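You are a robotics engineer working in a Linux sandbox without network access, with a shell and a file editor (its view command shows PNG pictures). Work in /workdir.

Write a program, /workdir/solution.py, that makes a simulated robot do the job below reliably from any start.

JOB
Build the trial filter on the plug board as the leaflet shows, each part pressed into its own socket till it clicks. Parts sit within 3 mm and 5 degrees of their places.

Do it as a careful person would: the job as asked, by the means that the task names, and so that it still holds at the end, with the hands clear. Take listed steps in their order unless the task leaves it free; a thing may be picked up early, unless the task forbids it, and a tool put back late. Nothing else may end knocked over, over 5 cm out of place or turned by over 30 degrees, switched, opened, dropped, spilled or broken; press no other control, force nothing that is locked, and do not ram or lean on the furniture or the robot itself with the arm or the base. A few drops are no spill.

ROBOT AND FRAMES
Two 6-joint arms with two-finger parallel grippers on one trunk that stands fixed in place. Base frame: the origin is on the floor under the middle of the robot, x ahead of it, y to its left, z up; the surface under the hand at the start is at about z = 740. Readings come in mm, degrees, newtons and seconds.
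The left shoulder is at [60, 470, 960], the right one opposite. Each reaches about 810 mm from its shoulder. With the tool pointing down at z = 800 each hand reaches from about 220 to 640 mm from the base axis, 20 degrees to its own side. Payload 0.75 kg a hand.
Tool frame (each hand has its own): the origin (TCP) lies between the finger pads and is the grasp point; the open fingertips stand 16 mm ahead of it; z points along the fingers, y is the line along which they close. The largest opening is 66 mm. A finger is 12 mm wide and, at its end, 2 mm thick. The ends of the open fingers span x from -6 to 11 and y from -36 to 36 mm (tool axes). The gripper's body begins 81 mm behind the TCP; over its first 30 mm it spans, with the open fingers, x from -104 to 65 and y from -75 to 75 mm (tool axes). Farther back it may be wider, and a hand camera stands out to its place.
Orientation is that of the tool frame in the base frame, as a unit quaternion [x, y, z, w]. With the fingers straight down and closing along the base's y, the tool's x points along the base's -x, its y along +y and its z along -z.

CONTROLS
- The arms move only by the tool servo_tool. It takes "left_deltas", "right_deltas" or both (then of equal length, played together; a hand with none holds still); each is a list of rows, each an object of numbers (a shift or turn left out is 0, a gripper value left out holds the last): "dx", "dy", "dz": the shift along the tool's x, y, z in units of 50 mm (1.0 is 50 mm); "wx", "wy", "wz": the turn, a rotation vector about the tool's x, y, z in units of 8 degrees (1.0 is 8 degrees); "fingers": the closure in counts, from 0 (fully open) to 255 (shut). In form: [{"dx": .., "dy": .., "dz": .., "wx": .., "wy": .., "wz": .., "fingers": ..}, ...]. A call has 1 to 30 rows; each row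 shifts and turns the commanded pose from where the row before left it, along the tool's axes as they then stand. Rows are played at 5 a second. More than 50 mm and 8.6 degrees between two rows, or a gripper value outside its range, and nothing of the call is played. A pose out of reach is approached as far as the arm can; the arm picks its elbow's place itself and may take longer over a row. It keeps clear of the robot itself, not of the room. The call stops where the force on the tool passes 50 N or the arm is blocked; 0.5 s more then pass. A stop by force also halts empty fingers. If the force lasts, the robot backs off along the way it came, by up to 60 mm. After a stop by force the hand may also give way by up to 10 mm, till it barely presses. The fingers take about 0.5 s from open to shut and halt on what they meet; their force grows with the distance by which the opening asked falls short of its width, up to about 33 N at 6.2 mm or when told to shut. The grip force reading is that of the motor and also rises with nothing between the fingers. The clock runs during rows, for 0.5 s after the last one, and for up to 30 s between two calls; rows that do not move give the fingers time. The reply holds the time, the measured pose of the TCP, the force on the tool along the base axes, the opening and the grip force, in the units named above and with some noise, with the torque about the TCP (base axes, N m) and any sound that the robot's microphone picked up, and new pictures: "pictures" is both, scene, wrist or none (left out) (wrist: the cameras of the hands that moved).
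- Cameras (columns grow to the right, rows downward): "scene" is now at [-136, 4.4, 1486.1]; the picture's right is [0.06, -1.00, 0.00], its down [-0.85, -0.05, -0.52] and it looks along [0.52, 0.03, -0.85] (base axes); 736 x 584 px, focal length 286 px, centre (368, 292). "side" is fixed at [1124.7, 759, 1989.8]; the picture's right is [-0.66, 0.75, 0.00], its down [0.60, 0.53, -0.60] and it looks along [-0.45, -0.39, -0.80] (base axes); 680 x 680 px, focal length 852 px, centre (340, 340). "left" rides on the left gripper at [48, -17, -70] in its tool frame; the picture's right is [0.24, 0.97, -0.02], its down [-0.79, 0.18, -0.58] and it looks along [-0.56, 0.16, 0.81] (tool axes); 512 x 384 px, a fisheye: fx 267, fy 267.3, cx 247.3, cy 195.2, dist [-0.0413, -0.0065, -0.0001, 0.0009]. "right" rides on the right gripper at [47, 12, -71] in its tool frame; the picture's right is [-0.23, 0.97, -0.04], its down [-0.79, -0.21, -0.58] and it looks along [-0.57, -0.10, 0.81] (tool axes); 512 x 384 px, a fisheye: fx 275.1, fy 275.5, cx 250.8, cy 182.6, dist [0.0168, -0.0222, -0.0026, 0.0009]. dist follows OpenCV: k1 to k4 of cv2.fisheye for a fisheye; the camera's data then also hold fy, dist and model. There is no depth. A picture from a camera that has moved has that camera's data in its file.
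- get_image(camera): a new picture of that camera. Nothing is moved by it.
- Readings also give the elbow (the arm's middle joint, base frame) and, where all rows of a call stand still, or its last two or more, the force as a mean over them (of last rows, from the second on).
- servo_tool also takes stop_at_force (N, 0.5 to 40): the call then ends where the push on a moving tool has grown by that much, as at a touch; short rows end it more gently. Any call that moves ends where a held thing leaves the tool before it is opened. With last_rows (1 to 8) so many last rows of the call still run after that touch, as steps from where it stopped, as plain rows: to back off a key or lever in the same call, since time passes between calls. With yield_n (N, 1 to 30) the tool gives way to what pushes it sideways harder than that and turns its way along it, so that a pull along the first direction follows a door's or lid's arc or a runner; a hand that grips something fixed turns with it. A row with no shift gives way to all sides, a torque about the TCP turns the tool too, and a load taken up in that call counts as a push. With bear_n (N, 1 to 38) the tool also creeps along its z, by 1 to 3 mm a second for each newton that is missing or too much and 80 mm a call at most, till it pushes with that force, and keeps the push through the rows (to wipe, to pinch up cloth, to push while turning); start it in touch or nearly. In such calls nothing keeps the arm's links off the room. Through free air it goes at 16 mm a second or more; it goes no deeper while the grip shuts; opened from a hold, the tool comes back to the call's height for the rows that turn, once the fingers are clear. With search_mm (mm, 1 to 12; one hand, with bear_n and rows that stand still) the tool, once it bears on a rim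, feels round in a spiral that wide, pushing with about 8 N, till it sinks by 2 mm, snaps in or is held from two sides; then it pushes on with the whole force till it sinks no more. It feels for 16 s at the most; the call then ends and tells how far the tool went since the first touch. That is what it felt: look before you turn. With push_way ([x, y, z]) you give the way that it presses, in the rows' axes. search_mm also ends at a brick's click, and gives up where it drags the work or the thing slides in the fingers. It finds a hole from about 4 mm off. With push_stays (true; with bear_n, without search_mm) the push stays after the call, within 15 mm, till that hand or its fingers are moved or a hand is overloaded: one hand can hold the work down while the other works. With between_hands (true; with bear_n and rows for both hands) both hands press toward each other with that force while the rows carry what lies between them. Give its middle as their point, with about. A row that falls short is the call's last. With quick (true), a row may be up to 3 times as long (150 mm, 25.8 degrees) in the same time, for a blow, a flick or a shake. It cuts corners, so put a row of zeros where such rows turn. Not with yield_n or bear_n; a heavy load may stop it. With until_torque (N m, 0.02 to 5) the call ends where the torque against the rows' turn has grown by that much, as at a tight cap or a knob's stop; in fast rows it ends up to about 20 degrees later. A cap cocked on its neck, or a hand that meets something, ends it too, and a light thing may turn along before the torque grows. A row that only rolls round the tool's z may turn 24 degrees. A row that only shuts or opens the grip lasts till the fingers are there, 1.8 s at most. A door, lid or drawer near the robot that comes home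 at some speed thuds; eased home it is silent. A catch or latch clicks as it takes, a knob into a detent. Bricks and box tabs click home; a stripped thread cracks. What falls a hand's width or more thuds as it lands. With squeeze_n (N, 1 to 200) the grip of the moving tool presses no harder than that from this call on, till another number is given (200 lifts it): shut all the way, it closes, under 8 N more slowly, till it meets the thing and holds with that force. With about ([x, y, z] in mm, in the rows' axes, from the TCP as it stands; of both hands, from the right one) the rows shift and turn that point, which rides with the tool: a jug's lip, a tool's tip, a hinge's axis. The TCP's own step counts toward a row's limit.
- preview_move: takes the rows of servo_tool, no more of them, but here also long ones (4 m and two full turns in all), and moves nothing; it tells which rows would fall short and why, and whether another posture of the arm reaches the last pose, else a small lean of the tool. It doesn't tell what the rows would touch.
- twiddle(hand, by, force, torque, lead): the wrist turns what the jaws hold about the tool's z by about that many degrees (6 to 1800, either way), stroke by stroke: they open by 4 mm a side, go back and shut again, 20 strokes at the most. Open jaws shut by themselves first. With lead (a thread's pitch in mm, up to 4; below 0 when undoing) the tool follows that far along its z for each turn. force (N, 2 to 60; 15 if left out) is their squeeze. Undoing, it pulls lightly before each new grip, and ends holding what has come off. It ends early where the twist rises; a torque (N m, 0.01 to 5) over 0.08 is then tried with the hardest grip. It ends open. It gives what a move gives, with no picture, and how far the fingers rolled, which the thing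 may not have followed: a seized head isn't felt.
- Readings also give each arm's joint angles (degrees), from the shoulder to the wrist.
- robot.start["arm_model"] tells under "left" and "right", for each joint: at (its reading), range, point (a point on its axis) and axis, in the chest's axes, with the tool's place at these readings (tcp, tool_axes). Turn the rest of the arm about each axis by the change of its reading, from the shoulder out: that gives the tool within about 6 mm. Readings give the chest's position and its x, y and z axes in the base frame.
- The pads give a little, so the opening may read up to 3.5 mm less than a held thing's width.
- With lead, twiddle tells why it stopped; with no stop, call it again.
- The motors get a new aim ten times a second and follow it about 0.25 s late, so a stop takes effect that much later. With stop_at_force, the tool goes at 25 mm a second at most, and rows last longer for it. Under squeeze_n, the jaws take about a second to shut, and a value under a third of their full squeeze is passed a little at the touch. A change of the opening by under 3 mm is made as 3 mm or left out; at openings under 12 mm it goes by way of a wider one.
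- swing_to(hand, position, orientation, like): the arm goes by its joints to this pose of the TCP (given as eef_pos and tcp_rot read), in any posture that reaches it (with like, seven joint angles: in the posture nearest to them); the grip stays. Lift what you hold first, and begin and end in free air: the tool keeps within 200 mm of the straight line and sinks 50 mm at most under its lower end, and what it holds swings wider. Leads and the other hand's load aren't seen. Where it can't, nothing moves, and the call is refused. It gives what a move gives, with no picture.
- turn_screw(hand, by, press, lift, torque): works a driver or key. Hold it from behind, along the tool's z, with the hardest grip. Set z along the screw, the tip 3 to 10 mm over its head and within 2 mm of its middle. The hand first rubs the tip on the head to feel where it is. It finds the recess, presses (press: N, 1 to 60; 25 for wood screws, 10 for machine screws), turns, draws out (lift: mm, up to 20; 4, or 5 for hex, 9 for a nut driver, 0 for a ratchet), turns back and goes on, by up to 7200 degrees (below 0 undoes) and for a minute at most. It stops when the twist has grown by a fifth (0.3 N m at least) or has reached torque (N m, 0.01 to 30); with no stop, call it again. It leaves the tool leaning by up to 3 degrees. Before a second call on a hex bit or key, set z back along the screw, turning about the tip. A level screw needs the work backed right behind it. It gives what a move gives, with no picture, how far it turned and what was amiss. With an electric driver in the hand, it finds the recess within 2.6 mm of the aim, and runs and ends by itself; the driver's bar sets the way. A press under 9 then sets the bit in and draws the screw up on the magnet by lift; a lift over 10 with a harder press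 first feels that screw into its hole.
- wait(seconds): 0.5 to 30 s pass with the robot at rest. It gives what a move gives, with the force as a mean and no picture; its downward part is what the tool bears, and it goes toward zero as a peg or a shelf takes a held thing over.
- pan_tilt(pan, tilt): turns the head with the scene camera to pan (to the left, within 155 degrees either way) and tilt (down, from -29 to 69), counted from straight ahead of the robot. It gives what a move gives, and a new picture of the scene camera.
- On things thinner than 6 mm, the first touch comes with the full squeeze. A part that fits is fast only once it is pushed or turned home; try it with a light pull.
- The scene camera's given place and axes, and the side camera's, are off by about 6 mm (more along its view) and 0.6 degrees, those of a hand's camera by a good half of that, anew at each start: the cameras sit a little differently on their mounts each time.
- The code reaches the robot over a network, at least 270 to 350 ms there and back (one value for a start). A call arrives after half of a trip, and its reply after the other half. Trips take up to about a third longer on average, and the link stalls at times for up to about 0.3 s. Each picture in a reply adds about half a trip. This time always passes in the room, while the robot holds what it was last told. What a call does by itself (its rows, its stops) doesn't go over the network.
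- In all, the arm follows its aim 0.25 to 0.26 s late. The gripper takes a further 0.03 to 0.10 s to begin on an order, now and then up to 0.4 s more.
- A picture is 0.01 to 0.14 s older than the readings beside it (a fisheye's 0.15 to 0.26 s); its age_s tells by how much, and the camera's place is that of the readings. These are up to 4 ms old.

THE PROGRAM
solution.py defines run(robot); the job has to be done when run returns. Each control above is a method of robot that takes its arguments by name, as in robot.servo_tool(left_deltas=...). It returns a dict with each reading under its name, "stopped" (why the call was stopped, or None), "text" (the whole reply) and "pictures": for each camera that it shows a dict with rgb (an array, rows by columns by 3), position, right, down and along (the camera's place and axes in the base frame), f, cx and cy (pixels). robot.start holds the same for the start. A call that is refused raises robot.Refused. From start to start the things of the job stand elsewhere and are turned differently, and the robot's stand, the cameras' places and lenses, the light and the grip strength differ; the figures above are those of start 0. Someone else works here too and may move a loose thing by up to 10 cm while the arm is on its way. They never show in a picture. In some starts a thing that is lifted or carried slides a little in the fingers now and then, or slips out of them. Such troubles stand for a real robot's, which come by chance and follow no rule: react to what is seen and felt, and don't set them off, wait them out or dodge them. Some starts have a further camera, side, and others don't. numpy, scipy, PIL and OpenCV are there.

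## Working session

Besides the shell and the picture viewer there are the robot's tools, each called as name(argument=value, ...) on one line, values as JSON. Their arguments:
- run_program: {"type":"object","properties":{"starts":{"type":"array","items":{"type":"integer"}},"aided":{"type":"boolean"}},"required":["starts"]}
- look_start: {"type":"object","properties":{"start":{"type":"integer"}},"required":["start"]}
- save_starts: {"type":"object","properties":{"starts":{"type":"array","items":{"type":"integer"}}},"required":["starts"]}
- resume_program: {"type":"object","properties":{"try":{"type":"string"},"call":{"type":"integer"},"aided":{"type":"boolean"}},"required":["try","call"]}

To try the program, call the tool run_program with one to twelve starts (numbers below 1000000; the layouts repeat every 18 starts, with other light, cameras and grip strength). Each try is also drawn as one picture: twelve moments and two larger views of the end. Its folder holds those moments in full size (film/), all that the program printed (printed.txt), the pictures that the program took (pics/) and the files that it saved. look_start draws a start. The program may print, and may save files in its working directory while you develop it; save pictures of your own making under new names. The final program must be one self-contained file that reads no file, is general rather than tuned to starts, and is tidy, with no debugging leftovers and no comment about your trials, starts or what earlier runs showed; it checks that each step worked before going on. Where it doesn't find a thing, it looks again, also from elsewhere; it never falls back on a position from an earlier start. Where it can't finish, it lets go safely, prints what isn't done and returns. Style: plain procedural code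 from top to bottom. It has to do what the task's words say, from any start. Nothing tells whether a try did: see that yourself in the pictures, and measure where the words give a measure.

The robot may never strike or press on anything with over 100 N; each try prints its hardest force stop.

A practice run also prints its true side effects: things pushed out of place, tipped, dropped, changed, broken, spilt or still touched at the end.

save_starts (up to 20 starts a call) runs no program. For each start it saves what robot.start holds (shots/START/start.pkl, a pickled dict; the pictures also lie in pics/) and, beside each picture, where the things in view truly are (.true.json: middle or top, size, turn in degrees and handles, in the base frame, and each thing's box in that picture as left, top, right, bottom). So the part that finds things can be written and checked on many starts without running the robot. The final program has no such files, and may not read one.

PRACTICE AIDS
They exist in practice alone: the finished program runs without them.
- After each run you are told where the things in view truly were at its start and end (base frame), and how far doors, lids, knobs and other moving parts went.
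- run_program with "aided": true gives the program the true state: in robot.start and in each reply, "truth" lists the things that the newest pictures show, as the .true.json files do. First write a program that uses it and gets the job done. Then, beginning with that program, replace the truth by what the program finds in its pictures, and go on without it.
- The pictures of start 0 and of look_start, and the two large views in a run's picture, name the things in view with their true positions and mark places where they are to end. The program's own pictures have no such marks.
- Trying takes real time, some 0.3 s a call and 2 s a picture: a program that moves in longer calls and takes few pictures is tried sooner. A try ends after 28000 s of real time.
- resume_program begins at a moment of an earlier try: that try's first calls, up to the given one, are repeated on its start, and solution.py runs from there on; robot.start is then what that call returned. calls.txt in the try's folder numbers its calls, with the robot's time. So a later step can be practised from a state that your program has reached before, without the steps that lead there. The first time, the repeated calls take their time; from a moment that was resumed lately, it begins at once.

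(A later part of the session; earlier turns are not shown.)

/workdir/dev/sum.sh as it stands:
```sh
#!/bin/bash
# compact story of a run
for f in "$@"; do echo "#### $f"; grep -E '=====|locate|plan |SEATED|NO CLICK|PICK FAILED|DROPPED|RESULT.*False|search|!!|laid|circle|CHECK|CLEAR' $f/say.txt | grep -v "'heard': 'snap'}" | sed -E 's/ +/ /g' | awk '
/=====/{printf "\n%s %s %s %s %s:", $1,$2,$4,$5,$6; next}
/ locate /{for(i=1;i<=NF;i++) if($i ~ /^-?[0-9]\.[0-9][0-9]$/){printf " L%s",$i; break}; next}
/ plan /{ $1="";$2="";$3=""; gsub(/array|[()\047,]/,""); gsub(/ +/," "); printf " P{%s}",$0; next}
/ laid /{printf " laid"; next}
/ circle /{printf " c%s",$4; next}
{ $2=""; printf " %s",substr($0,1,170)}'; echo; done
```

View /workdir/m.png

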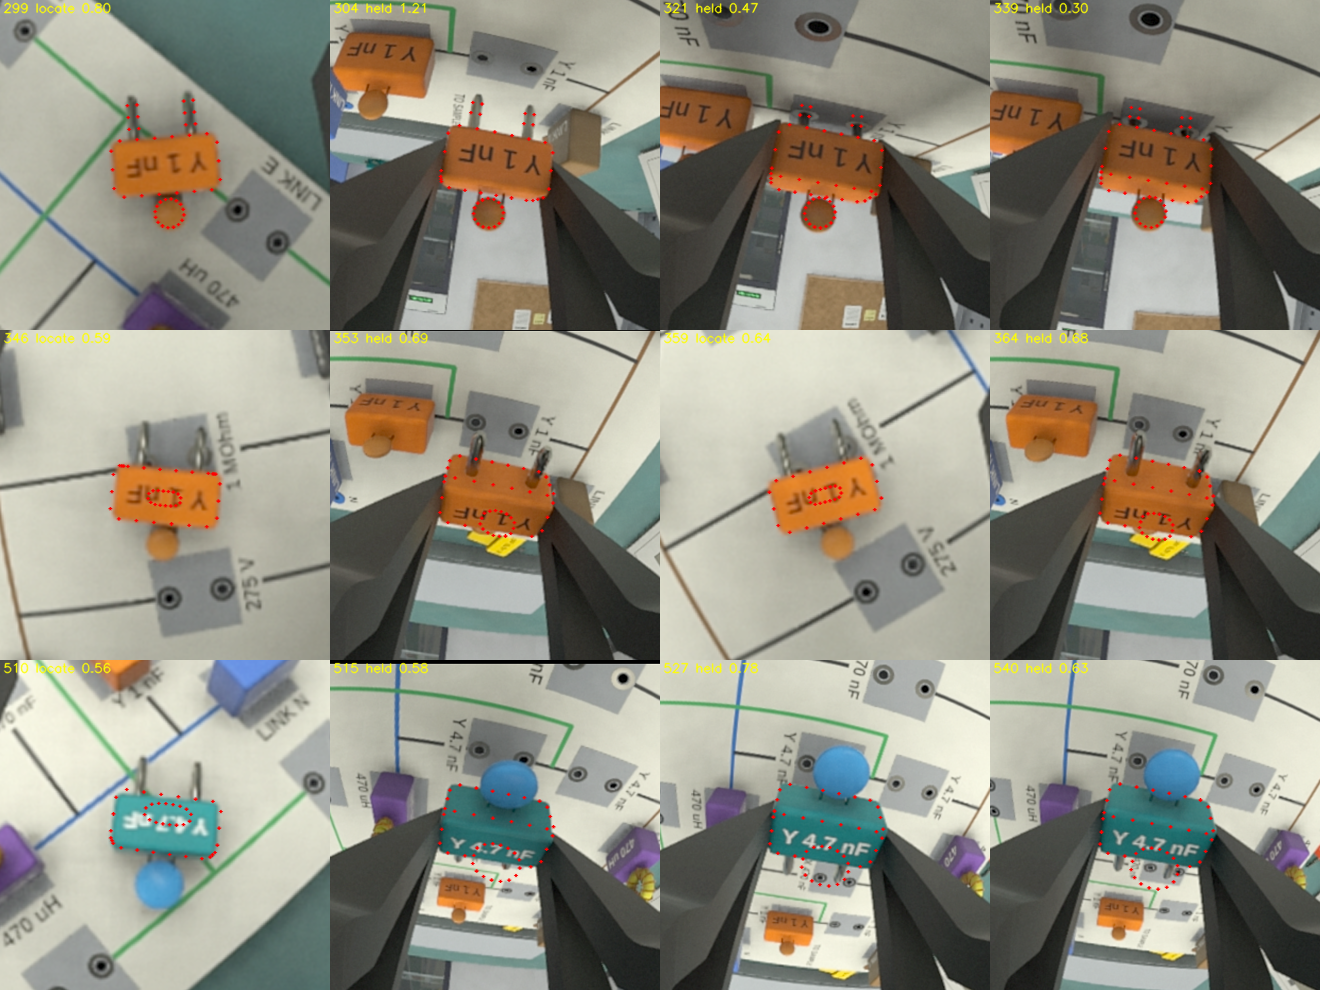

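```bash
cd /workdir && cat src/e_see.py
```

```text
# ---------------------------------------------------------------- fitting a part's outline to pictures

ROUNDING = 1.8
RIM, CREASE, PIN, COMPONENT = range(4)
LYING = np.array([X, Z, -Y]).T
ON_END = np.array([Z, X, Y]).T
# The tones of each plug and its component, against the grey of the board's pads.
COLOURS = {
    "fuse": ((0, -0.04, 0.08), (0.05, -0.15, -0.15)),
    "resistor": ((0.28, 0.11, -0.03), (0.15, -0.28, -0.35)),
    "ferrite": ((-0.03, -0.01, -0.15), (-0.05, -0.03, -1.0)),
    "large choke": ((-0.03, -0.03, -1.18), (-0.2, -0.37, -0.83)),
    "small choke": ((0.29, 0.53, -0.45), (0.1, -0.75, -0.45)),
    "varistor": ((1.03, -0.13, -0.68), None),
    "film capacitor": ((0.07, -0.86, -0.21), None),
    "4.7 nF capacitor": ((-0.75, 0, -0.56), (-0.5, 0.25, -0.35)),
    "1 nF capacitor": ((0.47, -0.54, -0.34), None),
    "line link": ((0.3, -0.33, -0.7), None),
    "neutral link": ((-0.5, 0.48, -0.57), None),
    "earth link": ((-0.72, -0.51, -0.61), None),
}


def plug_edges(height):
    """Points along the axes of a plug's rounded edges, their ways, and the normals of the faces beside them."""
    half = np.array([WIDTH, THICKNESS, height]) / 2 - ROUNDING
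    rows = []
    for way, a, b in ((X, Y, Z), (Y, Z, X), (Z, X, Y)):
        length = half @ way - 1.2
        rows += [(half * (i * a + j * b) + along * way + height / 2 * Z, way, i * a, j * b)
                 for i in (-1, 1) for j in (-1, 1) for along in np.linspace(-length, length, int(length / 2.4) + 1)]
    return np.array(rows).transpose(1, 0, 2)


EDGES = {height: plug_edges(height) for height in (18, 28)}
PIN_POINTS = np.array([(x, 0, z) for x in (-PIN_OFFSET, PIN_OFFSET) for z in (-4, -8, -12)])
LABEL = block(np.arange(-10, 11, 2.5), (THICKNESS / 2,), (2.8, 7.5, 9, 10.5, 15.2)).reshape(-1, 5, 3)


def behind(eye, points, solid, margin=0.0):
    """Which points the box round a solid hides from the eye."""
    with np.errstate(divide="ignore", invalid="ignore"):
        low, high = ((corner - eye) / (points - eye) for corner in (solid.min(0) - margin, solid.max(0) + margin))
    return np.maximum(np.minimum(low, high).max(-1), 0) < np.minimum(np.maximum(low, high).min(-1), 1)


def rim_of(solid, eye, count):
    """Points spread round what an eye sees of a convex solid, and their outward ways."""
    ahead = unit(solid.mean(0) - eye)
    side = unit(np.cross(ahead, X + 0.013 * Y))
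    flat = (solid @ np.array([side, np.cross(ahead, side)]).T).astype(np.float32)
    ring = solid[cv2.convexHull(flat, returnPoints=False).ravel()]
    sides = np.roll(ring, -1, 0) - ring
    lengths = np.r_[0, np.cumsum(np.linalg.norm(np.cross(sides, ahead), axis=1))]
    marks = np.interp((np.arange(count) + 0.5) / count, lengths / lengths[-1], np.arange(len(lengths)))
    index = marks.astype(int)
    return ring[index] + (marks % 1)[:, None] * sides[index], unit(np.cross(sides[index], ahead))


def outline(kind, eye):
    """The edges of a part that an eye sees: points, outward ways and what they belong to."""
    height, component = SHAPES[kind]
    points, ways, first, second = EDGES[height]
    sight = unit(eye - points)
    facing = np.sort([np.sum(sight * first, 1), np.sum(sight * second, 1)], 0)
    normals = unit(np.cross(ways, sight))
    normals *= np.where(np.sum(normals * (first + second), 1) < 0, -1, 1)[:, None]
    groups = np.where(facing[0] > 0, CREASE, RIM)
    points = points + ROUNDING * np.where(groups[:, None] == RIM, normals, unit(first + second))
    keep = (facing[1] > 0) & ((facing[0] <= 0) | (facing[0] > 0.22))
    if component is not None:
        keep &= ~behind(eye, points, component) & ~(behind(points - 60 * sight, points, component) & (groups == RIM))
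    pieces = [(points[keep], normals[keep], groups[keep])]
    across = unit(np.cross(Z, eye - PIN_POINTS))
    extras = [(PIN_POINTS + 1.6 * way, way, PIN) for way in (across, -across)]
    if component is not None:
        extras.append((*rim_of(component, eye, 16), COMPONENT))
    for points, normals, group in extras:
        keep = ~behind(eye, points, plug(kind), 1.0)
        pieces.append((points[keep], normals[keep], np.full(keep.sum(), group)))
    return [np.concatenate(values) for values in zip(*pieces)]


def tones_of(rgb):
    """Colours as redness, blueness and brightness, in which a change of light is only a shift."""
    mix = np.array([[1, -1, 0], [0, -1, 1], [1 / 3, 1 / 3, 1 / 3]], np.float32)
    return np.log(cv2.GaussianBlur(rgb.astype(np.float32), (0, 0), 0.5) + 12) @ mix.T


def contrast(a, b):
    square = (a - b) ** 2 @ np.array([1, 1, 0.7], np.float32)
    return square / (square + 0.16 ** 2)


def likeness(tones, colour, leeway=1.0):
    """How well these tones can be lit or shaded faces of one colour."""
    slack = leeway * (0.1 + 0.2 * np.linalg.norm(colour[..., :2], axis=-1))
    return np.exp(-0.5 * ((tones - colour) ** 2 @ np.array([1, 1, 0.05], np.float32)) / slack ** 2)


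def colour_costs(tones, usual):
    """How unlike a usual colour these tones are; cameras differ most in how strong they show it."""
    def tamed(values):
        return values / (1 + np.linalg.norm(values[..., :2], axis=-1, keepdims=True) * (1, 1, 0))

    return np.sum(((tamed(tones) - tamed(np.array(usual))) / (0.065, 0.075, 0.19)) ** 2, -1)


def edge_scores(picture, kind, frame, shifts):
    """How well a part fits a picture, from 0 to 1, at this pose with each of these shifts."""
    view = inverse(picture["pose"]) @ frame
    eye = inverse(view)[:3, 3]
    points, normals, groups = outline(kind, eye)
    depth = max(1.5, np.linalg.norm(eye) / 160)
    places = project(picture, apply(inverse(picture["pose"]), frame[:3, 3] + np.r_[[np.zeros(3)], shifts]))
    moves = (places[1:] - places[0])[:, None]
    pixels = project(picture, apply(view, [points - depth * normals, points + depth * normals]))[:, None] + moves
    inside, outside = sample(picture["tones"], pixels) - picture["grey"]
    rim, pin, top = groups == RIM, groups == PIN, groups == COMPONENT
    colour = np.median(inside[:, rim], 1, keepdims=True)
    plug_tone, top_tone = COLOURS[kind]
    fits = contrast(inside, outside)
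    fits[:, groups <= CREASE] *= likeness(inside[:, groups <= CREASE], colour)
    fits[:, rim] *= 1 - 0.5 * likeness(outside[:, rim], colour)
    fits[:, top] *= 0.2 + 0.8 * likeness(inside[:, top], np.array(top_tone) if top_tone else colour, 1.4)
    beyond = sample(picture["tones"], project(picture, apply(view, points[pin] - (3.2 + depth) * normals[pin])) + moves)
    beyond = beyond - picture["grey"]
    fits[:, pin] = np.minimum(fits[:, pin], contrast(inside[:, pin], beyond))
    fits[:, pin] *= 1 - 0.7 * contrast(0.6 * beyond, 0.6 * outside[:, pin])
    seen = sample(picture["clear"], pixels[1]) * np.array([1, 0.3, 1, 1])[groups]
    scores = np.sum(fits * seen, 1) / np.maximum(seen.sum(1), 0.5 * len(points))
    if abs(unit(eye)[1]) > 0.4:
        label = sample(picture["tones"], project(picture, apply(view, LABEL * (1, np.sign(eye[1]), 1))) + moves[:, None])
        lettering = np.abs(label[:, :, 1:-1, 2] - label[:, :, (0, -1), 2].mean(2, keepdims=True)).mean(2)
        margins = np.abs(label[:, :, 0, 2] - label[:, :, -1, 2])
        scores *= 0.7 + 0.3 * np.clip((np.median(lettering, 1) - 0.5 * margins.mean(1)) / 0.05, 0, 1)
    else:
        scores *= 0.9
    return scores - 0.08 * np.log1p(colour_costs(colour[:, 0] + 0.1 * Z, plug_tone) / 6)


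def centred(kind, axes, place):
    """The pose of a part with the middle of its plug at this place."""
    return pose(axes, place) @ pose(place=-SHAPES[kind][0] / 2 * Z)


def middle_of(kind, frame):
    return apply(frame, SHAPES[kind][0] / 2 * Z)


def best_pose(pictures, kind, frames, shifts):
    """The best of these poses with any of these shifts, after its score."""
    scores = np.mean([[edge_scores(p, kind, frame, shifts) for frame in frames] for p in pictures], 0)
    i, j = np.unravel_index(scores.argmax(), scores.shape)
    return scores[i, j], shifted(frames[i], shifts[j])


def score_of(pictures, kind, frame):
    """How well a part fits the two pictures that it fits best; something may hide it in others."""
    return np.mean(sorted(edge_scores(picture, kind, frame, np.zeros((1, 3)))[0] for picture in pictures)[-2:])


def plug_colour(pictures, kind, frame):
    """The colour of the plug's face that is turned most to each camera, clear of its label."""
    half = np.array([WIDTH, THICKNESS, SHAPES[kind][0]]) / 2
    grid = block(*[(-1, -0.5, 0, 0.5, 1)] * 3)
    colours = []
    for picture in pictures:
        view = inverse(picture["pose"]) @ frame
        sight = unit(inverse(view)[:3, 3] - half * Z) * (0.7, 1, 0.7)
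        axis = np.abs(sight).argmax()
        rim = grid[(grid[:, axis] == np.sign(sight[axis])) & (np.sum(np.abs(grid) == 1, 1) > 1)]
        pixels = project(picture, apply(view, rim * (half - 2.6 * (np.arange(3) != axis)) + half * Z))
        colours.append(np.median(sample(picture["tones"], pixels), 0) - picture["grey"])
    return np.median(colours, 0)


def match_edges(picture, kind, frame, reach):
    """Finds the plug's edges within reach (mm) of where this pose has them."""
    view = inverse(picture["pose"]) @ frame
    points, normals, groups = outline(kind, inverse(view)[:3, 3])
    pixels = project(picture, apply(view, points))
    across = project(picture, apply(view, points + normals)) - pixels
    scale = np.linalg.norm(across, axis=1).mean()
    across = unit(across)
    steps = np.arange(-int(2 * reach * scale) - 5, int(2 * reach * scale) + 6) / 2
    lines = pixels[:, None] + steps[:, None] * across[:, None]
    sideways = (across[:, ::-1] * (1, -1))[:, None] * 0.8 * scale
    tones = sum(sample(picture["tones"], lines + k * sideways) for k in (-1, 0, 1)) / 3 - picture["grey"]
    strength = np.sqrt((tones[:, 5:-1] - tones[:, 1:-5]) ** 2 @ (1, 1, 0.5))
    like = likeness(tones, plug_colour([picture], kind, frame))
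    trust = np.where(groups[:, None] == RIM, like[:, :-6] * (1 - 0.6 * like[:, 6:]), 1)
    trust = trust * np.exp(-0.5 * (steps[3:-3] / steps[-4]) ** 2)
    ridge = strength >= ndimage.maximum_filter1d(strength, 3, axis=1)
    index = np.argmax(ridge * np.sqrt(strength) * trust, 1)
    shift, peak, _ = peaks(strength * (np.abs(np.arange(strength.shape[1]) - index[:, None]) < 2), steps[3:-3])
    found = pixels + shift[:, None] * across
    keep = (peak > 0.05) & (np.abs(shift) < steps[-4] - 0.3) & (sample(picture["clear"], found) > 0.9)
    return points[keep], found[keep], (across * np.array([1, 0.5, 0.4, 0.4])[groups, None])[keep]


def refine(pictures, kind, frame, weight, prior=None):
    """The pose near this one whose edges fit the pictures best; weight tells how firm the prior is."""
    prior = frame if prior is None else prior
    views = [inverse(picture["pose"]) for picture in pictures]
    for reach, spread in ((3, 1.5), (2, 0.9), (1.2, 0.7)):
        matches = [match_edges(picture, kind, frame, reach) for picture in pictures]

        def misses(trial):
            return np.concatenate([np.sum((project(picture, apply(view @ trial, points)) - found) * across, 1)
                                   for picture, view, (points, found, across) in zip(pictures, views, matches)])

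        frame, _ = fit_pose(misses, frame, prior, weight, spread, rounds=3)
    return frame


# ---------------------------------------------------------------- seeing a part between the fingers

PIN_SHAPE = np.array([(radius * np.cos(a), radius * np.sin(a), z) for a in np.arange(12) * np.pi / 6
                      for z, radius in ((0, 1.8), (-11.5, 1.85), (-14, 1.4), (-15.3, 0.8))])


def close_outline(kind, eye):
    """A part's edges as seen from near by, with the pins' tips: points, outward ways and weights."""
    points, normals, groups = outline(kind, eye)
    weights = np.array([3, 1.5, 0, 0.7])[groups] * np.where((groups <= CREASE) & (np.abs(normals[:, 0]) > 0.7), 0.4, 1)
    pieces = [(points, normals, weights)]
    for x in (-PIN_OFFSET, PIN_OFFSET):
        points, normals = rim_of(PIN_SHAPE + x * X, eye, 40)
        keep = ~behind(eye, points, plug(kind), 0.7)
        pieces.append((points[keep], normals[keep], np.where(points[keep, 2] < -13.5, 2.0, 1.0)))
    return [np.concatenate(values) for values in zip(*pieces)]


def edge_ways(picture):
    """For each pixel, how clearly an edge runs through it, as a vector at twice the angle of its normal."""
    dx, dy = (cv2.Sobel(picture["tones"], cv2.CV_32F, *order) / 8 for order in ((1, 0), (0, 1)))
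    xx, yy, xy = (np.sum(a * b, 2) for a, b in ((dx, dx), (dy, dy), (dx, dy)))
    usual = (xx + yy + 0.01 ** 2) * (cv2.GaussianBlur(xx + yy, (0, 0), 2.5) + 0.02 ** 2)
    return np.dstack([xx - yy, 2 * xy]) / np.sqrt(usual)[..., None]


def held_pose(picture, kind, expected):
    """The pose of a held part, which may have slid and swung between the pads, after its score."""
    edges, view, eye = edge_ways(picture), inverse(picture["pose"]), picture["pose"][:3, 3]
    pinch, across = apply(picture["tool"], PINCH), picture["tool"][:3, 1]
    ahead = unit(expected[:3, 3] - eye)
    axes = np.array([across, unit(np.cross(ahead, across)), ahead])

    def swung(angle):
        return pose(turn(across, angle), pinch) @ pose(place=-pinch) @ expected

    def scores(shape, angle, slides):
        points, normals, weights = shape
        local = apply(view @ swung(angle), [points, points + 0.3 * normals])
        x, y = unit(project(picture, local[1]) - project(picture, local[0])).T
        wanted = np.c_[x * x - y * y, 2 * x * y] * weights[:, None] / weights.sum()
        fits = np.sum(sample(edges, project(picture, local[0] + (slides @ axes @ view[:3, :3].T)[:, None])) * wanted, (1, 2))
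        return fits - 0.035 * np.log1p(slides ** 2 @ (2, 2, 8)) - 0.02 * np.log1p((angle / 2.5) ** 2)

    grid, trials = block((-1, -0.5, 0, 0.5, 1), np.arange(-10, 10.1, 0.5), (-9, -6, -3, 0, 3, 6, 9)), []
    for angle in range(-30, 31, 2):
        shape = close_outline(kind, apply(inverse(swung(angle)), eye))
        values = scores(shape, angle, grid)
        trials.append((values.max(), shape, np.r_[grid[values.argmax()], angle]))
    best = (-np.inf, None)
    for _, shape, start in sorted(trials, key=first_of)[-4:]:
        fit = minimize(lambda values: -scores(shape, values[3], values[None, :3])[0], start, method="Nelder-Mead",
                       options={"initial_simplex": start + np.eye(5, 4) * (0.3, 0.3, 1, 1), "xatol": 0.02})
        best = max(best, (-fit.fun, shifted(swung(fit.x[3]), fit.x[:3] @ axes)), key=first_of)
    return best


# ---------------------------------------------------------------- finding the things on the bench

BENCH_BOX = (-580.0, 580.0, -216.0, 330.0)
RACK_SIZE = np.array([110.0, 280.0, 21.5])
LEAFLET_WIDTH = 420.0
FAINT, SURE = 0.25, 0.55
RESTING = doubt((4, 4, 0.15), (0.2, 0.2, 8))


def within(box, points, margin=0.0):
    x, y = points[..., 0], points[..., 1]
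    return (x > box[0] - margin) & (x < box[1] + margin) & (y > box[2] - margin) & (y < box[3] + margin)


def tones_at(picture, points):
    pixels = project(picture, apply(inverse(picture["pose"]), points))
    return sample(picture["tones"], pixels[sample(picture["clear"], pixels) > 0.9])


def develop(job, picture):
    """Gives a picture its tones, its clear pixels and the tone that the board's grey has in its light."""
    picture["tones"], picture["clear"] = tones_of(picture["rgb"]), clear_view(picture)
    bench = level_grid(BENCH_BOX, 10, TABLE)
    mat = tones_at(picture, bench[~within((-240, 240, -150, 999), bench) & within(BENCH_BOX, bench, -12)])
    pads = tones_at(picture, np.concatenate([apply(seat, block((-8, 0, 8), (-11, 11), (0,))) for seat in SEATS]))
    picture["pads"] = np.median(pads, 0) if len(pads) > 30 else None
    picture["mat"] = np.median(mat[mat[:, 0] < np.percentile(mat[:, 0], 15) + 0.1], 0) if len(mat) > 30 else job.mat + 5.3 * Z
    picture["grey"] = (picture["mat"] - job.mat).astype(np.float32)


def view_quality(picture, points):
    """How closely and how steeply a picture shows these points; 0 where it doesn't."""
    local = apply(inverse(picture["pose"]), points)
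    rise = np.maximum(picture["pose"][2, 3] - points[..., 2], 0)
    return sample(picture["clear"], project(picture, local)) * 300 * rise / np.sum(local ** 2, -1)


def best_views(pictures, place, count):
    ring = place + block((-20, 0, 20), (-20, 0, 20), (0,))
    quality = np.array([np.mean(view_quality(picture, ring) ** 0.25) for picture in pictures])
    return [pictures[i] for i in np.argsort(-quality)[:count] if quality[i] > max(0.5, 0.8 * quality.max())]


def bench_map(pictures, grid):
    """The tones of a level grid, each point from the pictures that show it best; and where it is seen."""
    total, weights = np.zeros(grid.shape), np.full(grid.shape[:2] + (1,), 1e-12)
    for picture in pictures:
        weight = view_quality(picture, grid)[..., None] ** 5
        total += weight * (sample(picture["tones"], project(picture, apply(inverse(picture["pose"]), grid))) - picture["grey"])
        weights += weight
    return (total / weights).astype(np.float32), weights[..., 0] > 0.2 ** 5


def find_oblong(pale, grid, half, allowed, angles, open_back=False):
    """The pose of the pale oblong of this size with mat round it."""
    step = grid[0, 1, 0] - grid[0, 0, 0]
    reach = step * int((np.hypot(*half) + 15) / step)
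    patch = level_grid((-reach, reach + 1, -reach, reach + 1), step)
    best = (-np.inf, None)
    for angle in angles:
        local = (patch @ turn(Z, angle))[..., :2]
        out = np.max(np.abs(local) - half, -1)
        wanted = np.clip(-out / step, -1, 1) * np.where(out < -14, 0.2, out < 14) * (local[..., 1] < (16 - half[1] if open_back else np.inf))
        score = np.where(allowed, cv2.filter2D(pale - 0.5, -1, wanted.astype(np.float32)), -np.inf)
        if score.max() > best[0]:
            best = (score.max(), pose(turn(Z, angle), grid.reshape(-1, 3)[score.argmax()] * (1, 1, 0) + TABLE * Z))
    return best[1]


def find_furniture(job, pictures):
    """Finds the two racks and the foot of the leaflet."""
    def pale(grid):
        tones, seen = bench_map(pictures, grid)
        greyness = 1 - tones[..., :2] @ job.mat[:2] / (job.mat[:2] @ job.mat[:2])
        return (np.clip(2 * greyness - 0.5, 0, 1) * (tones[..., 2] > -0.6) * seen).astype(np.float32)

    grid = level_grid(BENCH_BOX, 2.0, TABLE + RACK_SIZE[2])
    image = pale(grid) * ~within(BOARD_BOX, grid, 6)
    job.racks = [find_oblong(image, grid, RACK_SIZE[:2] / 2, (side * grid[..., 0] > 275) & (grid[..., 1] < 150),
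                             np.arange(-40, 40.1, 1)) for side in (-1, 1)]
    grid = level_grid(BENCH_BOX, 3.0, TABLE)
    image = pale(grid) * ~within(BOARD_BOX, grid, 12)
    job.leaflet = find_oblong(image, grid, np.array([LEAFLET_WIDTH / 2, 25]), within((-150, 150, 125, 320), grid),
                              np.arange(-30, 30.1, 1), open_back=True) @ pose(place=-25 * Y)


def on_rack(job, points, margin=0.0):
    box = np.repeat(RACK_SIZE[:2] / 2, 2) * (-1, 1, -1, 1)
    return np.any([within(box, apply(inverse(rack), points), margin) for rack in job.racks], 0)


def ground(job, place, margin=0.0):
    """The height of what lies under a place."""
    if within(BOARD_BOX, place, margin):
        return 0.0
    return TABLE + RACK_SIZE[2] * on_rack(job, place, margin)


def blots(job, pictures, kinds):
    """For each kind, the places where its colour stands out from the mat, the racks or the board."""
    found = {kind: [] for kind in kinds}
    for height in (TABLE + 15, 14):
        grid = level_grid(np.add(BENCH_BOX, (0, 0, -14, 0)), 2.0, height)
        tones, seen = bench_map(pictures, grid)
        if height < 0:
            oddness = (tones - job.mat) ** 2 @ (1, 1, 0.12)
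            seen &= ~within(BOARD_BOX, grid, 4) & ~on_rack(job, grid, 4)
            seen &= ~within((-LEAFLET_WIDTH / 2, LEAFLET_WIDTH / 2, 6, 400), apply(inverse(job.leaflet), grid), 12)
        else:
            oddness = (tones + 0.05 * Z) ** 2 @ (1, 1, 0.3)
            seen &= within(BOARD_BOX, grid, 3) | on_rack(job, grid, 3)
        weight = seen * oddness / (oddness + 0.04) * np.where(within(BENCH_BOX, grid, -4), 1, 0.3)
        for kind in kinds:
            match = np.exp(-colour_costs(tones, COLOURS[kind][0]) / 14)
            image = cv2.GaussianBlur(weight * match, (0, 0), 3.5)
            image -= np.maximum(*(ndimage.grey_opening(image, size) for size in ((1, 45), (45, 1))))
            tops = (image == ndimage.maximum_filter(image, 15)) & (image > 0.08)
            found[kind] += zip(image[tops], grid[tops])
    return {kind: [place for _, place in sorted(items, key=lambda item: -item[0])] for kind, items in found.items()}


def stances(job, kind, place):
    """The ways in which a part can rest at a place, the likeliest first: lists of poses."""
    def spun(axes, height, sweep=360):
        return [centred(kind, turn(Z, angle) @ axes, (*place[:2], height)) @ pose(place=-extra * (1 - axes[2, 2] ** 2) * Z)
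                for angle in range(0, sweep, 10)]

    floor, half = ground(job, place), SHAPES[kind][0] / 2
    extra = 0 if COLOURS[kind][1] else 0.3 * (top_of(kind) - 2 * half)
    ways = [spun(LYING, floor + THICKNESS / 2), spun(ON_END, floor + WIDTH / 2)]
    if floor > TABLE:
        ways.insert(0, spun(np.eye(3), floor + half, 180))
    if SHAPES[kind][1] is None:
        ways.append(spun(turn(X, 180), floor + half, 180))
    return ways


def sighting(job, pictures, kind, place):
    """The pose near a place in which a part of this kind fits the pictures best, after its score."""
    views = best_views(pictures, place, 3)
    shifts = level_grid((-15.75, 16, -15.75, 16), 2.25).reshape(-1, 3)
    best = (0, None)
    for frames in stances(job, kind, place):
        if not views or best[0] > SURE:
            break
        frame = refine(views, kind, best_pose(views[:2], kind, frames, shifts)[1], RESTING)
        rivals = [frame]
        if SHAPES[kind][1] is None:
            rivals += [refine(views, kind, centred(kind, turn(Z, angle) @ frame[:3, :3], middle_of(kind, frame)), RESTING)
                       for angle in (90, 180, 270)]
        best = max(best, *[(score_of(views, kind, frame), frame) for frame in rivals], key=first_of)
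    return best


def leaning(job, pictures, kind, place):
    """The pose near a place that fits pictures from several sides best, where a part may lean on something."""
    best = sighting(job, pictures, kind, place)
    best = (best[0] + 0.06, best[1])
    for picture in pictures:
        seed = sighting(job, [picture], kind, place)[1] if best[0] < 0.75 else None
        if seed is None:
            continue
        middle = middle_of(kind, seed)
        sight = (picture["pose"][:3, 3] - middle) / (picture["pose"][2, 3] - middle[2])
        rises = np.arange(ground(job, middle, -25) + 8, ground(job, middle, 25) + 40, 3) - middle[2]
        shifts = (level_grid((-5, 6, -5, 6), 2.5)[..., None, :] + rises[:, None] * sight).reshape(-1, 3)
        frames = [centred(kind, rotation(np.radians(lean)) @ seed[:3, :3], middle)
                  for lean in block(np.arange(-48, 49, 16), np.arange(-48, 49, 16), (-12, 0, 12)) if np.hypot(*lean[:2]) < 52]
        frame = best_pose(pictures, kind, frames, shifts)[1]
        for _ in range(2):
            frame = refine(pictures, kind, frame, doubt(3, 8))
        best = max(best, (score_of(pictures, kind, frame), frame), key=first_of)
    return best


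def sightings(job, pictures, kinds, taken=()):
    """Finds a part for each of these kinds, away from places that are taken: (score, pose) or (0, None)."""
    def near(place, others):
        return [i for i, other in enumerate(others) if np.linalg.norm((place - other)[:2]) < 19]

    def owner(spot):
        return max((score, kind) for (kind, other), (score, _) in found.items() if other == spot)

    spots, found = [], {}
    queues = {kind: [place for place in places if not near(place, taken)]
              for kind, places in blots(job, pictures, sorted(set(kinds))).items()}
    for rank in range(14):
        for kind, places in queues.items():
            owners = [owner(spot) for spot in range(len(spots))]
            own = [place for place, (score, other) in zip(spots, owners) if other == kind and score > SURE + 0.05]
            known = [place for place, (score, _) in zip(spots, owners) if score > SURE + 0.15]
            if not places or (len(own) >= kinds.count(kind) and rank > kinds.count(kind)):
                continue
            place = places.pop(0)
            if near(place, own + known * (rank >= kinds.count(kind))):
                continue
            score, frame = sighting(job, pictures, kind, place)
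            if score > FAINT and not near(middle_of(kind, frame), taken):
                place = middle_of(kind, frame)
                spots += [] if near(place, spots) else [place]
                key = kind, near(place, spots)[0]
                found[key] = max(found.get(key, (0, None)), (score, frame), key=first_of)
    table = [[found.get((kind, spot), (0, None)) for spot in range(len(spots) + len(kinds))] for kind in kinds]
    rows, columns = linear_sum_assignment([[-score ** 2 for score, _ in row] for row in table])
    return [table[row][column] for row, column in zip(rows, columns)]
```

```bash
cd /workdir && dev/sum.sh runs/019_start{16,21,24,25,22} | grep -E '####|NO CLICK|FAILED|DROPPED|search|CHECK|CLEAR|!!' | sed -E 's/\[[0-9]+ +NO CLICK/N/g; s/!! \{[^}]*\}?/STOP/g; s/array//g' | cut -c1-1100
```

```text
#### runs/019_start16
[320 831s] 17 4.7 nF: L0.58 P{ right 44 46 0.1 1.0 [128. -94.]} laid L0.58 P{ left 78 46 0.0 0.1 False} [356  STOP [436  SEATED
[438 1109s] 16 4.7 nF: L0.58 P{ left 31 42 1.0 2.5 [-128. -104.]} laid L0.55 P{ left 111 46 0.1 0.8 False} laid L0.24 P{ None} [460  search 4.7 nF capacitor 0.58 [-143.1 -94.3 -0. ] [463  search inspect 4.7 nF capacitor 0.60 (([-134.9, -97.7, 8.3]), ([-0., 1., -0.])) P{ left 45 46 0.1 1.5 [-128. -104.]} laid L0.71 P{ left 70 46 0.2 0.9 False} [484  SEATED
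[556 1395s] 12 varistor : L0.88 P{ right 32 40 1.5 2.7 [126. -84.]} [563  PICK FAILED [565  search varistor 0.79 [421.2 124.2 -16.5] [568  search inspect varistor 0.85 (([420.9, 124. , -16.6]), ([ 0., 1., -0.])) P{ right 450 52 1.8 2.7 [ 149. -110.]} laid L0.63 P{ left 78 46 0.1 0.1 False} laid L0.67 P{ left 76 46 0.2 0.3 False} laid L0.75 P{ left 76 40 0.6 0.6 False} laid L0.74 P{ left 76 40 1.1 1.1 False} laid L0.74 P{ left 84 40 1.2 1.5 False} N N N N N N laid L0.67 P{ left 78 40 0.5 0.6 False} N N N N N N laid L0.70 P{ left 78 46 0.1 0.1 False} [853  PICK FAILED [855  search varistor 0.59 [ 155. -112.9 -0. ] [858  search inspect varistor 0.84 (([ 163.4, -116.4, 8.4]), ([-0., 1., -0.])) P{ left 44 46 0.2 1.0 [-128. -104.]} laid L0.90 P{ left 72 46 0.2 0.3 False} c1.50 c3 [893  SEATED
[1071 2596s] 11 earth link: L0.85 P{ left 445 40 1.3 2.2 [ 130. -118.]} [1080  PICK FAILED [1082  search earth link 0.77 [-328.9 -176.8 -16.5] [1085  search inspect earth link 0.81 (([-329.1, -176.5, -16.7]), ([-0., 1., -0.])) P{ left 39 42 0.9 1.8 [ 130. -118.]} laid L0.84 P{ right 70 46 0.3 0.3 False} [1118  SEATED
#### runs/019_start21
[41 129s] 0 fuse : L0.82 P{ right 452 37 1.8 2.6 [ 80. -51.]} [49  PICK FAILED [51  search fuse 0.79 [ 344.7 -187.6 -16.5] [54  search inspect fuse 0.81 (([ 344.5, -187.2, -16.6]), ([ 0., 1., -0.])) P{ right 45 40 0.7 1.5 [ 80. -51.]} laid L0.55 P{ left 72 46 0.2 0.3 False} c1.50 c3 [85  SEATED
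[405 973s] 16 4.7 nF: L0.77 P{ left 25 42 1.7 3.2 [-126. -102.]} [410  PICK FAILED [412  search 4.7 nF capacitor 0.74 [ -13.5 -164.4 -16.5] [416  search inspect 4.7 nF capacitor 0.78 (([ -13.8, -164.3, -16.7]), ([0., 1., 0.])) P{ left 449 46 1.8 3.2 [-126. -102.]} laid L0.59 P{ left 111 46 0.1 0.8 False} laid L0.58 P{ left 111 46 0.1 0.8 False} [450  PICK FAILED [452  search 4.7 nF capacitor 0.54 [ -0.2 -70. 8.5] [455  search inspect 4.7 nF capacitor 0.66 (([ 1.9, -70.1, 7.5]), ([-0., 1., 0.])) P{ left 39 46 0.3 1.8 [-126. -102.]} laid L0.60 P{ left 111 46 0.1 0.8 False} laid L0.60 P{ left 101 46 0.0 0.9 False} laid L0.27 P{ None} [494  search 4.7 nF capacitor 0.55 [ -6.7 -37.7 -0. ] [497  search inspect 4.7 nF capacitor 0.75 (([ -4.4, -47. , 8.4]), ([0., 1., 0.])) P{ left 450 46 1.8 3.2 [ 0. -81.]} laid L0.74 P{ left 68 46 0.2 0.9 False} [522  SEATED
[613 1466s] 12 varistor : L0.89 P{ right 445 52 2.4 3.2 [ -4. -82.]} [619  PICK FAILED [621  search varistor 0.88 [263.8 -60.6 -16.5] [624  search inspect varistor 0.91 (([264. , -60.8, -16.6]), ([-0., 1., -0.])) P{ right 440 48 2.3 3.2 [ -4. -82.]} laid L0.84 P{ left 72 46 0.2 0.3 False} [650  SEATED
#### runs/019_start24
[244 626s] 18 1 nF: L0.84 P{ right 433 34 4.0 5.5 [ 149. -110.]} [251  PICK FAILED [253  search 1 nF capacitor 0.83 [180.3 137. -16.5] [256  search inspect 1 nF capacitor 0.83 (([180.6, 136.6, -16.6]), ([-0., 1., 0.])) P{ right 433 34 4.0 5.5 [ 149. -110.]} [262  PICK FAILED [264  search 1 nF capacitor 0.81 [166.4 140.6 -16.5] [267  search inspect 1 nF capacitor 0.83 (([166.5, 140.5, -16.6]), ([0., 1., 0.])) P{ right 431 34 4.2 5.7 [ 149. -110.]} [272  PICK FAILED [274  search 1 nF capacitor 0.81 [156.7 144.5 -16.5] [277  search inspect 1 nF capacitor 0.83 (([156.4, 144.4, -16.5]), ([0., 1., 0.])) P{ right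 431 34 8.3 9.8 [ 149. -110.]} [287  PICK FAILED [289  search 1 nF capacitor 0.78 [154.2 144.7 -16.5] [292  search inspect 1 nF capacitor 0.84 (([154. , 144.4, -16.7]), ([0., 1., 0.])) P{ right 431 34 9.5 11.0 [ 149. -110.]} [296  PICK FAILED [298  search 1 nF capacitor 0.77 [150.8 144.5 -16.5] [301  search inspect 1 nF capacitor 0.84 (([150.8, 144.3, -16.5]), ([0., 1., 0.])) P{ right 431 34 9.7 11.1 [ 149. -110.]} [307  PICK FAILED [309  search 1 nF capacitor 0.78 [148. 144.5 -16.5
[594 1471s] 11 earth link: L0.84 P{ left 452 40 1.1 1.9 [116. -76.]} laid L0.76 P{ left 72 46 0.2 0.3 False} [621  SEATED [623  STOP
[623 1540s] 18 1 nF: [623  CHECK survey again [644  CHECK survey again [664  RESULT 18 False
#### runs/019_start25
[188 518s] 4 neutral link: L0.91 P{ right 45 46 0.1 0.8 [144. -76.]} [194  PICK FAILED [196  search neutral link 0.83 [ 507.1 -105. -16.5] [199  search inspect neutral link 0.89 (([ 506.9, -105.2, -16.8]), ([ 0., 1., -0.])) P{ right 45 46 0.1 0.8 [144. -76.]} laid L0.88 P{ left 72 46 0.2 0.3 False} [225  SEATED
[350 890s] 16 4.7 nF: L0.80 P{ left 450 46 1.8 3.3 [-91. -2.]} laid L0.59 P{ left 84 46 0.0 0.7 False} laid L0.62 P{ left 84 46 0.0 0.7 False} laid L0.62 P{ left 84 46 0.0 0.7 False} c1.50 [405  STOP N N laid L0.62 P{ left 84 46 0.0 0.7 False} laid L0.62 P{ left 84 46 0.0 0.7 False} [449  STOP N [467  STOP N [499  STOP laid L0.62 P{ left 84 46 0.0 0.7 False} laid L0.62 P{ left 84 46 0.0 0.7 False} laid L0.62 P{ left 84 46 0.0 0.7 False} laid L0.63 P{ left 84 46 0.0 0.7 False} N [604  STOP [641  STOP N [659  STOP [705  STOP N [716  STOP
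[780 1874s] 13 resistor : [780  CLEAR 4.7 nF capacitor True L0.62 P{ left 71 46 0.1 1.1 [-460. -164.]} laid L0.79 P{ left 47 40 1.0 1.8 [-126. -102.]} laid L0.74 P{ left 72 46 0.2 0.3 False} c1.50 c3 [823  SEATED
[825 1977s] 12 varistor : L0.84 P{ right 50 42 1.1 1.9 [122. -81.]} laid L0.64 P{ left 80 46 0.0 0.1 False} N N [895  STOP [959  SEATED
[1026 2441s] 11 earth link: L0.73 P{ left 46 46 0.1 0.8 [ -4. -76.]} laid L0.71 P{ right 72 46 0.2 0.3 False} c1.50 c3 c1.50 c3 N c1.50 c3 laid L0.70 P{ right 72 46 0.2 0.3 False} c1.50 c3 [1122  SEATED
[1151 2734s] 16 4.7 nF: L0.07 P{ None} [1153  search 4.7 nF capacitor 0.69 [-493.2 -144.8 -16.5] [1156  search inspect 4.7 nF capacitor 0.78 (([-492.6, -145. , -16.7]), ([-0., 1., -0.])) P{ left 57 46 0.2 2.2 [120. -99.]} laid L0.83 P{ left 72 46 0.3 1.4 False} [1183  SEATED
#### runs/019_start22
[41 131s] 0 fuse : L0.68 P{ right 35 40 1.2 2.1 [ 42. -21.]} [46  PICK FAILED [48  search fuse 0.63 [254.8 -8.5 -16.5] [51  search inspect fuse 0.69 (([253. , -9.6, -14.7]), ([-0.1, 1. , 0.3])) P{ right 40 40 1.1 1.9 [ 42. -21.]} laid L0.60 P{ left 72 46 0.2 0.3 False} [72  SEATED
[285 764s] 19 1 nF: L0.84 P{ right 45 46 0.1 1.5 [ 114. -114.]} laid L0.55 P{ right 99 46 0.0 0.8 False} N N N N N N laid L0.61 P{ right 99 46 0.0 0.8 False} N N N N N N laid L0.61 P{ right 99 46 0.0 0.8 False} N N N N N N laid L0.61 P{ right 99 46 0.0 0.8 False} N N N N N N laid L0.59 P{ right 99 46 0.0 0.8 False} N N N N N N laid L0.64 P{ right 99 46 0.0 0.8 False} N N N N N N laid L0.51 P{ right 68 46 0.3 1.0 False} c1.50 c3 c1.50 c3 c1.50 c3 c1.50 c3 c1.50 c3 [906  SEATED
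[908 2217s] 17 4.7 nF: L0.00 P{ None} [911  search 4.7 nF capacitor 0.67 [-123.8 158.3 -16.5] [914  search inspect 4.7 nF capacitor 0.77 (([-124. , 158.5, -16.5]), ([-0., 1., -0.])) L0.76 P{ right 45 46 0.1 1.0 [69. -0.]} laid L0.73 P{ left 68 46 0.2 0.4 False} c1.50 [950  SEATED
[975 2378s] 15 film capacitor: L0.75 P{ right 68 46 0.2 0.7 False} [982  PICK FAILED [984  search film capacitor 0.73 [364.7 207.2 -16.5] [987  search inspect film capacitor 0.78 (([365.3, 207.6, -16.5]), ([ 0., 1., -0.])) P{ right 46 46 0.1 0.9 [ 128. -104.]} laid L0.69 P{ right 103 46 0.0 0.1 False} N N N N N N laid L0.73 P{ right 103 46 0.0 0.1 False} N N N N N N laid L0.68 P{ right 103 46 0.0 0.1 False} N N N N N N laid L0.67 P{ right 103 46 0.0 0.1 False} N N N N N [1354  STOP N N N N N N laid L0.68 P{ right 103 46 0.1 0.1 False} N N N N [1526  STOP N N N N N N laid L0.65 P{ right 103 46 0.1 0.1 False} N N N N N N laid L0.68 P{ right 105 46 0.1 0.2 False} N N N N N N laid L0.73 P{ right 105 40 0.5 0.5 False} N N N N N N laid L0.66 P{ right 105 40 0.8 0.9 False} N N N N N N laid L0.71 P{ right 109 40 0.7 0.8 False} N N N N N N laid [2062  RESULT 15 False
[2062 4852s] 14 film capacitor: L0.72 P{ right 78 46 0.0 0.1 False} laid L0.53 P{ right 78 46 0.1 0.1 False} [2081  PICK FAILED [2083  search film capacitor 0.73 [ 128.2 -104.1 8.5] [2086  search inspect film capacitor 0.76 (([ 128. , -103.7, 8.5]), ([ 0., 1., -0.])) P{ left 66 46 0.6 0.8 False} c1.50 N [2118  STOP [2120  STOP [2120  DROPPED [-51.8 1.9 38.8] [2122  search film capacitor 0.55 [-22.3 1.5 -0. ] [2125  search inspect film capacitor 0.61 (([-24.2, 1.5, 2.2]), ([-0., 0., 1.])) P{ left 78 46 0.0 0.1 False} [2132  STOP [2135  STOP [2135  DROPPED [-33. -0.6 86.5] [2137  search film capacitor 0.69 [-23.5 1.8 -0. ] [2140  search inspect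 film capacitor 0.61 (([-24.4, 1.6, 3.3]), ([-0., 0., 1.])) P{ left 78 46 0.0 0.1 False} [2146  STOP [2149  STOP [2149  DROPPED [-34. 4.5 91.2] [2151  search film capacitor 0.67 [-22.8 1.3 -0. ] [2154  search inspect film capacitor 0.65 (([-24.3, 1.1, 11.2]), ([-0. , 0.1, 1. ])) P{ left 78 46 0.0 0.1 False} c1.50 [2165  SEATED
[2354 5556s] 15 film capacitor: L0.64 P{ left 42 46 0.1 1.9 [-126. -84.]} laid L0.75 P{ right 105 46 0.3 0.4 False} N N N N N N laid L0.64 P{ right 49 46 0.3 1.5 [71. 0.]} laid L0.72 P{ right 68 46 0.4 0.9 False} N [2494  STOP [2494  DROPPED [110.5 0.3 77.9] [2496  search film capacitor 0.54 [96.2 12.5 17. ] [2499  search inspect film capacitor 0.52 (([95. , -1.2, 6.1]), ([0.1, 0. , 1. ])) [2500  search film capacitor 0.47 [93. 0. -0.] [2503  search inspect film capacitor 0.60 (([93.8, -0.7, 4.2]), ([0.1, 0. , 1. ])) P{ right 78 46 0.0 0.1 False} N [2531  STOP c1.50 c3 laid L0.61 P{ right 103 46 0.0 0.1 False} N [2632  STOP laid L0.77 P{ right 68 46 0.3 0.8 False} [2724  SEATED
```

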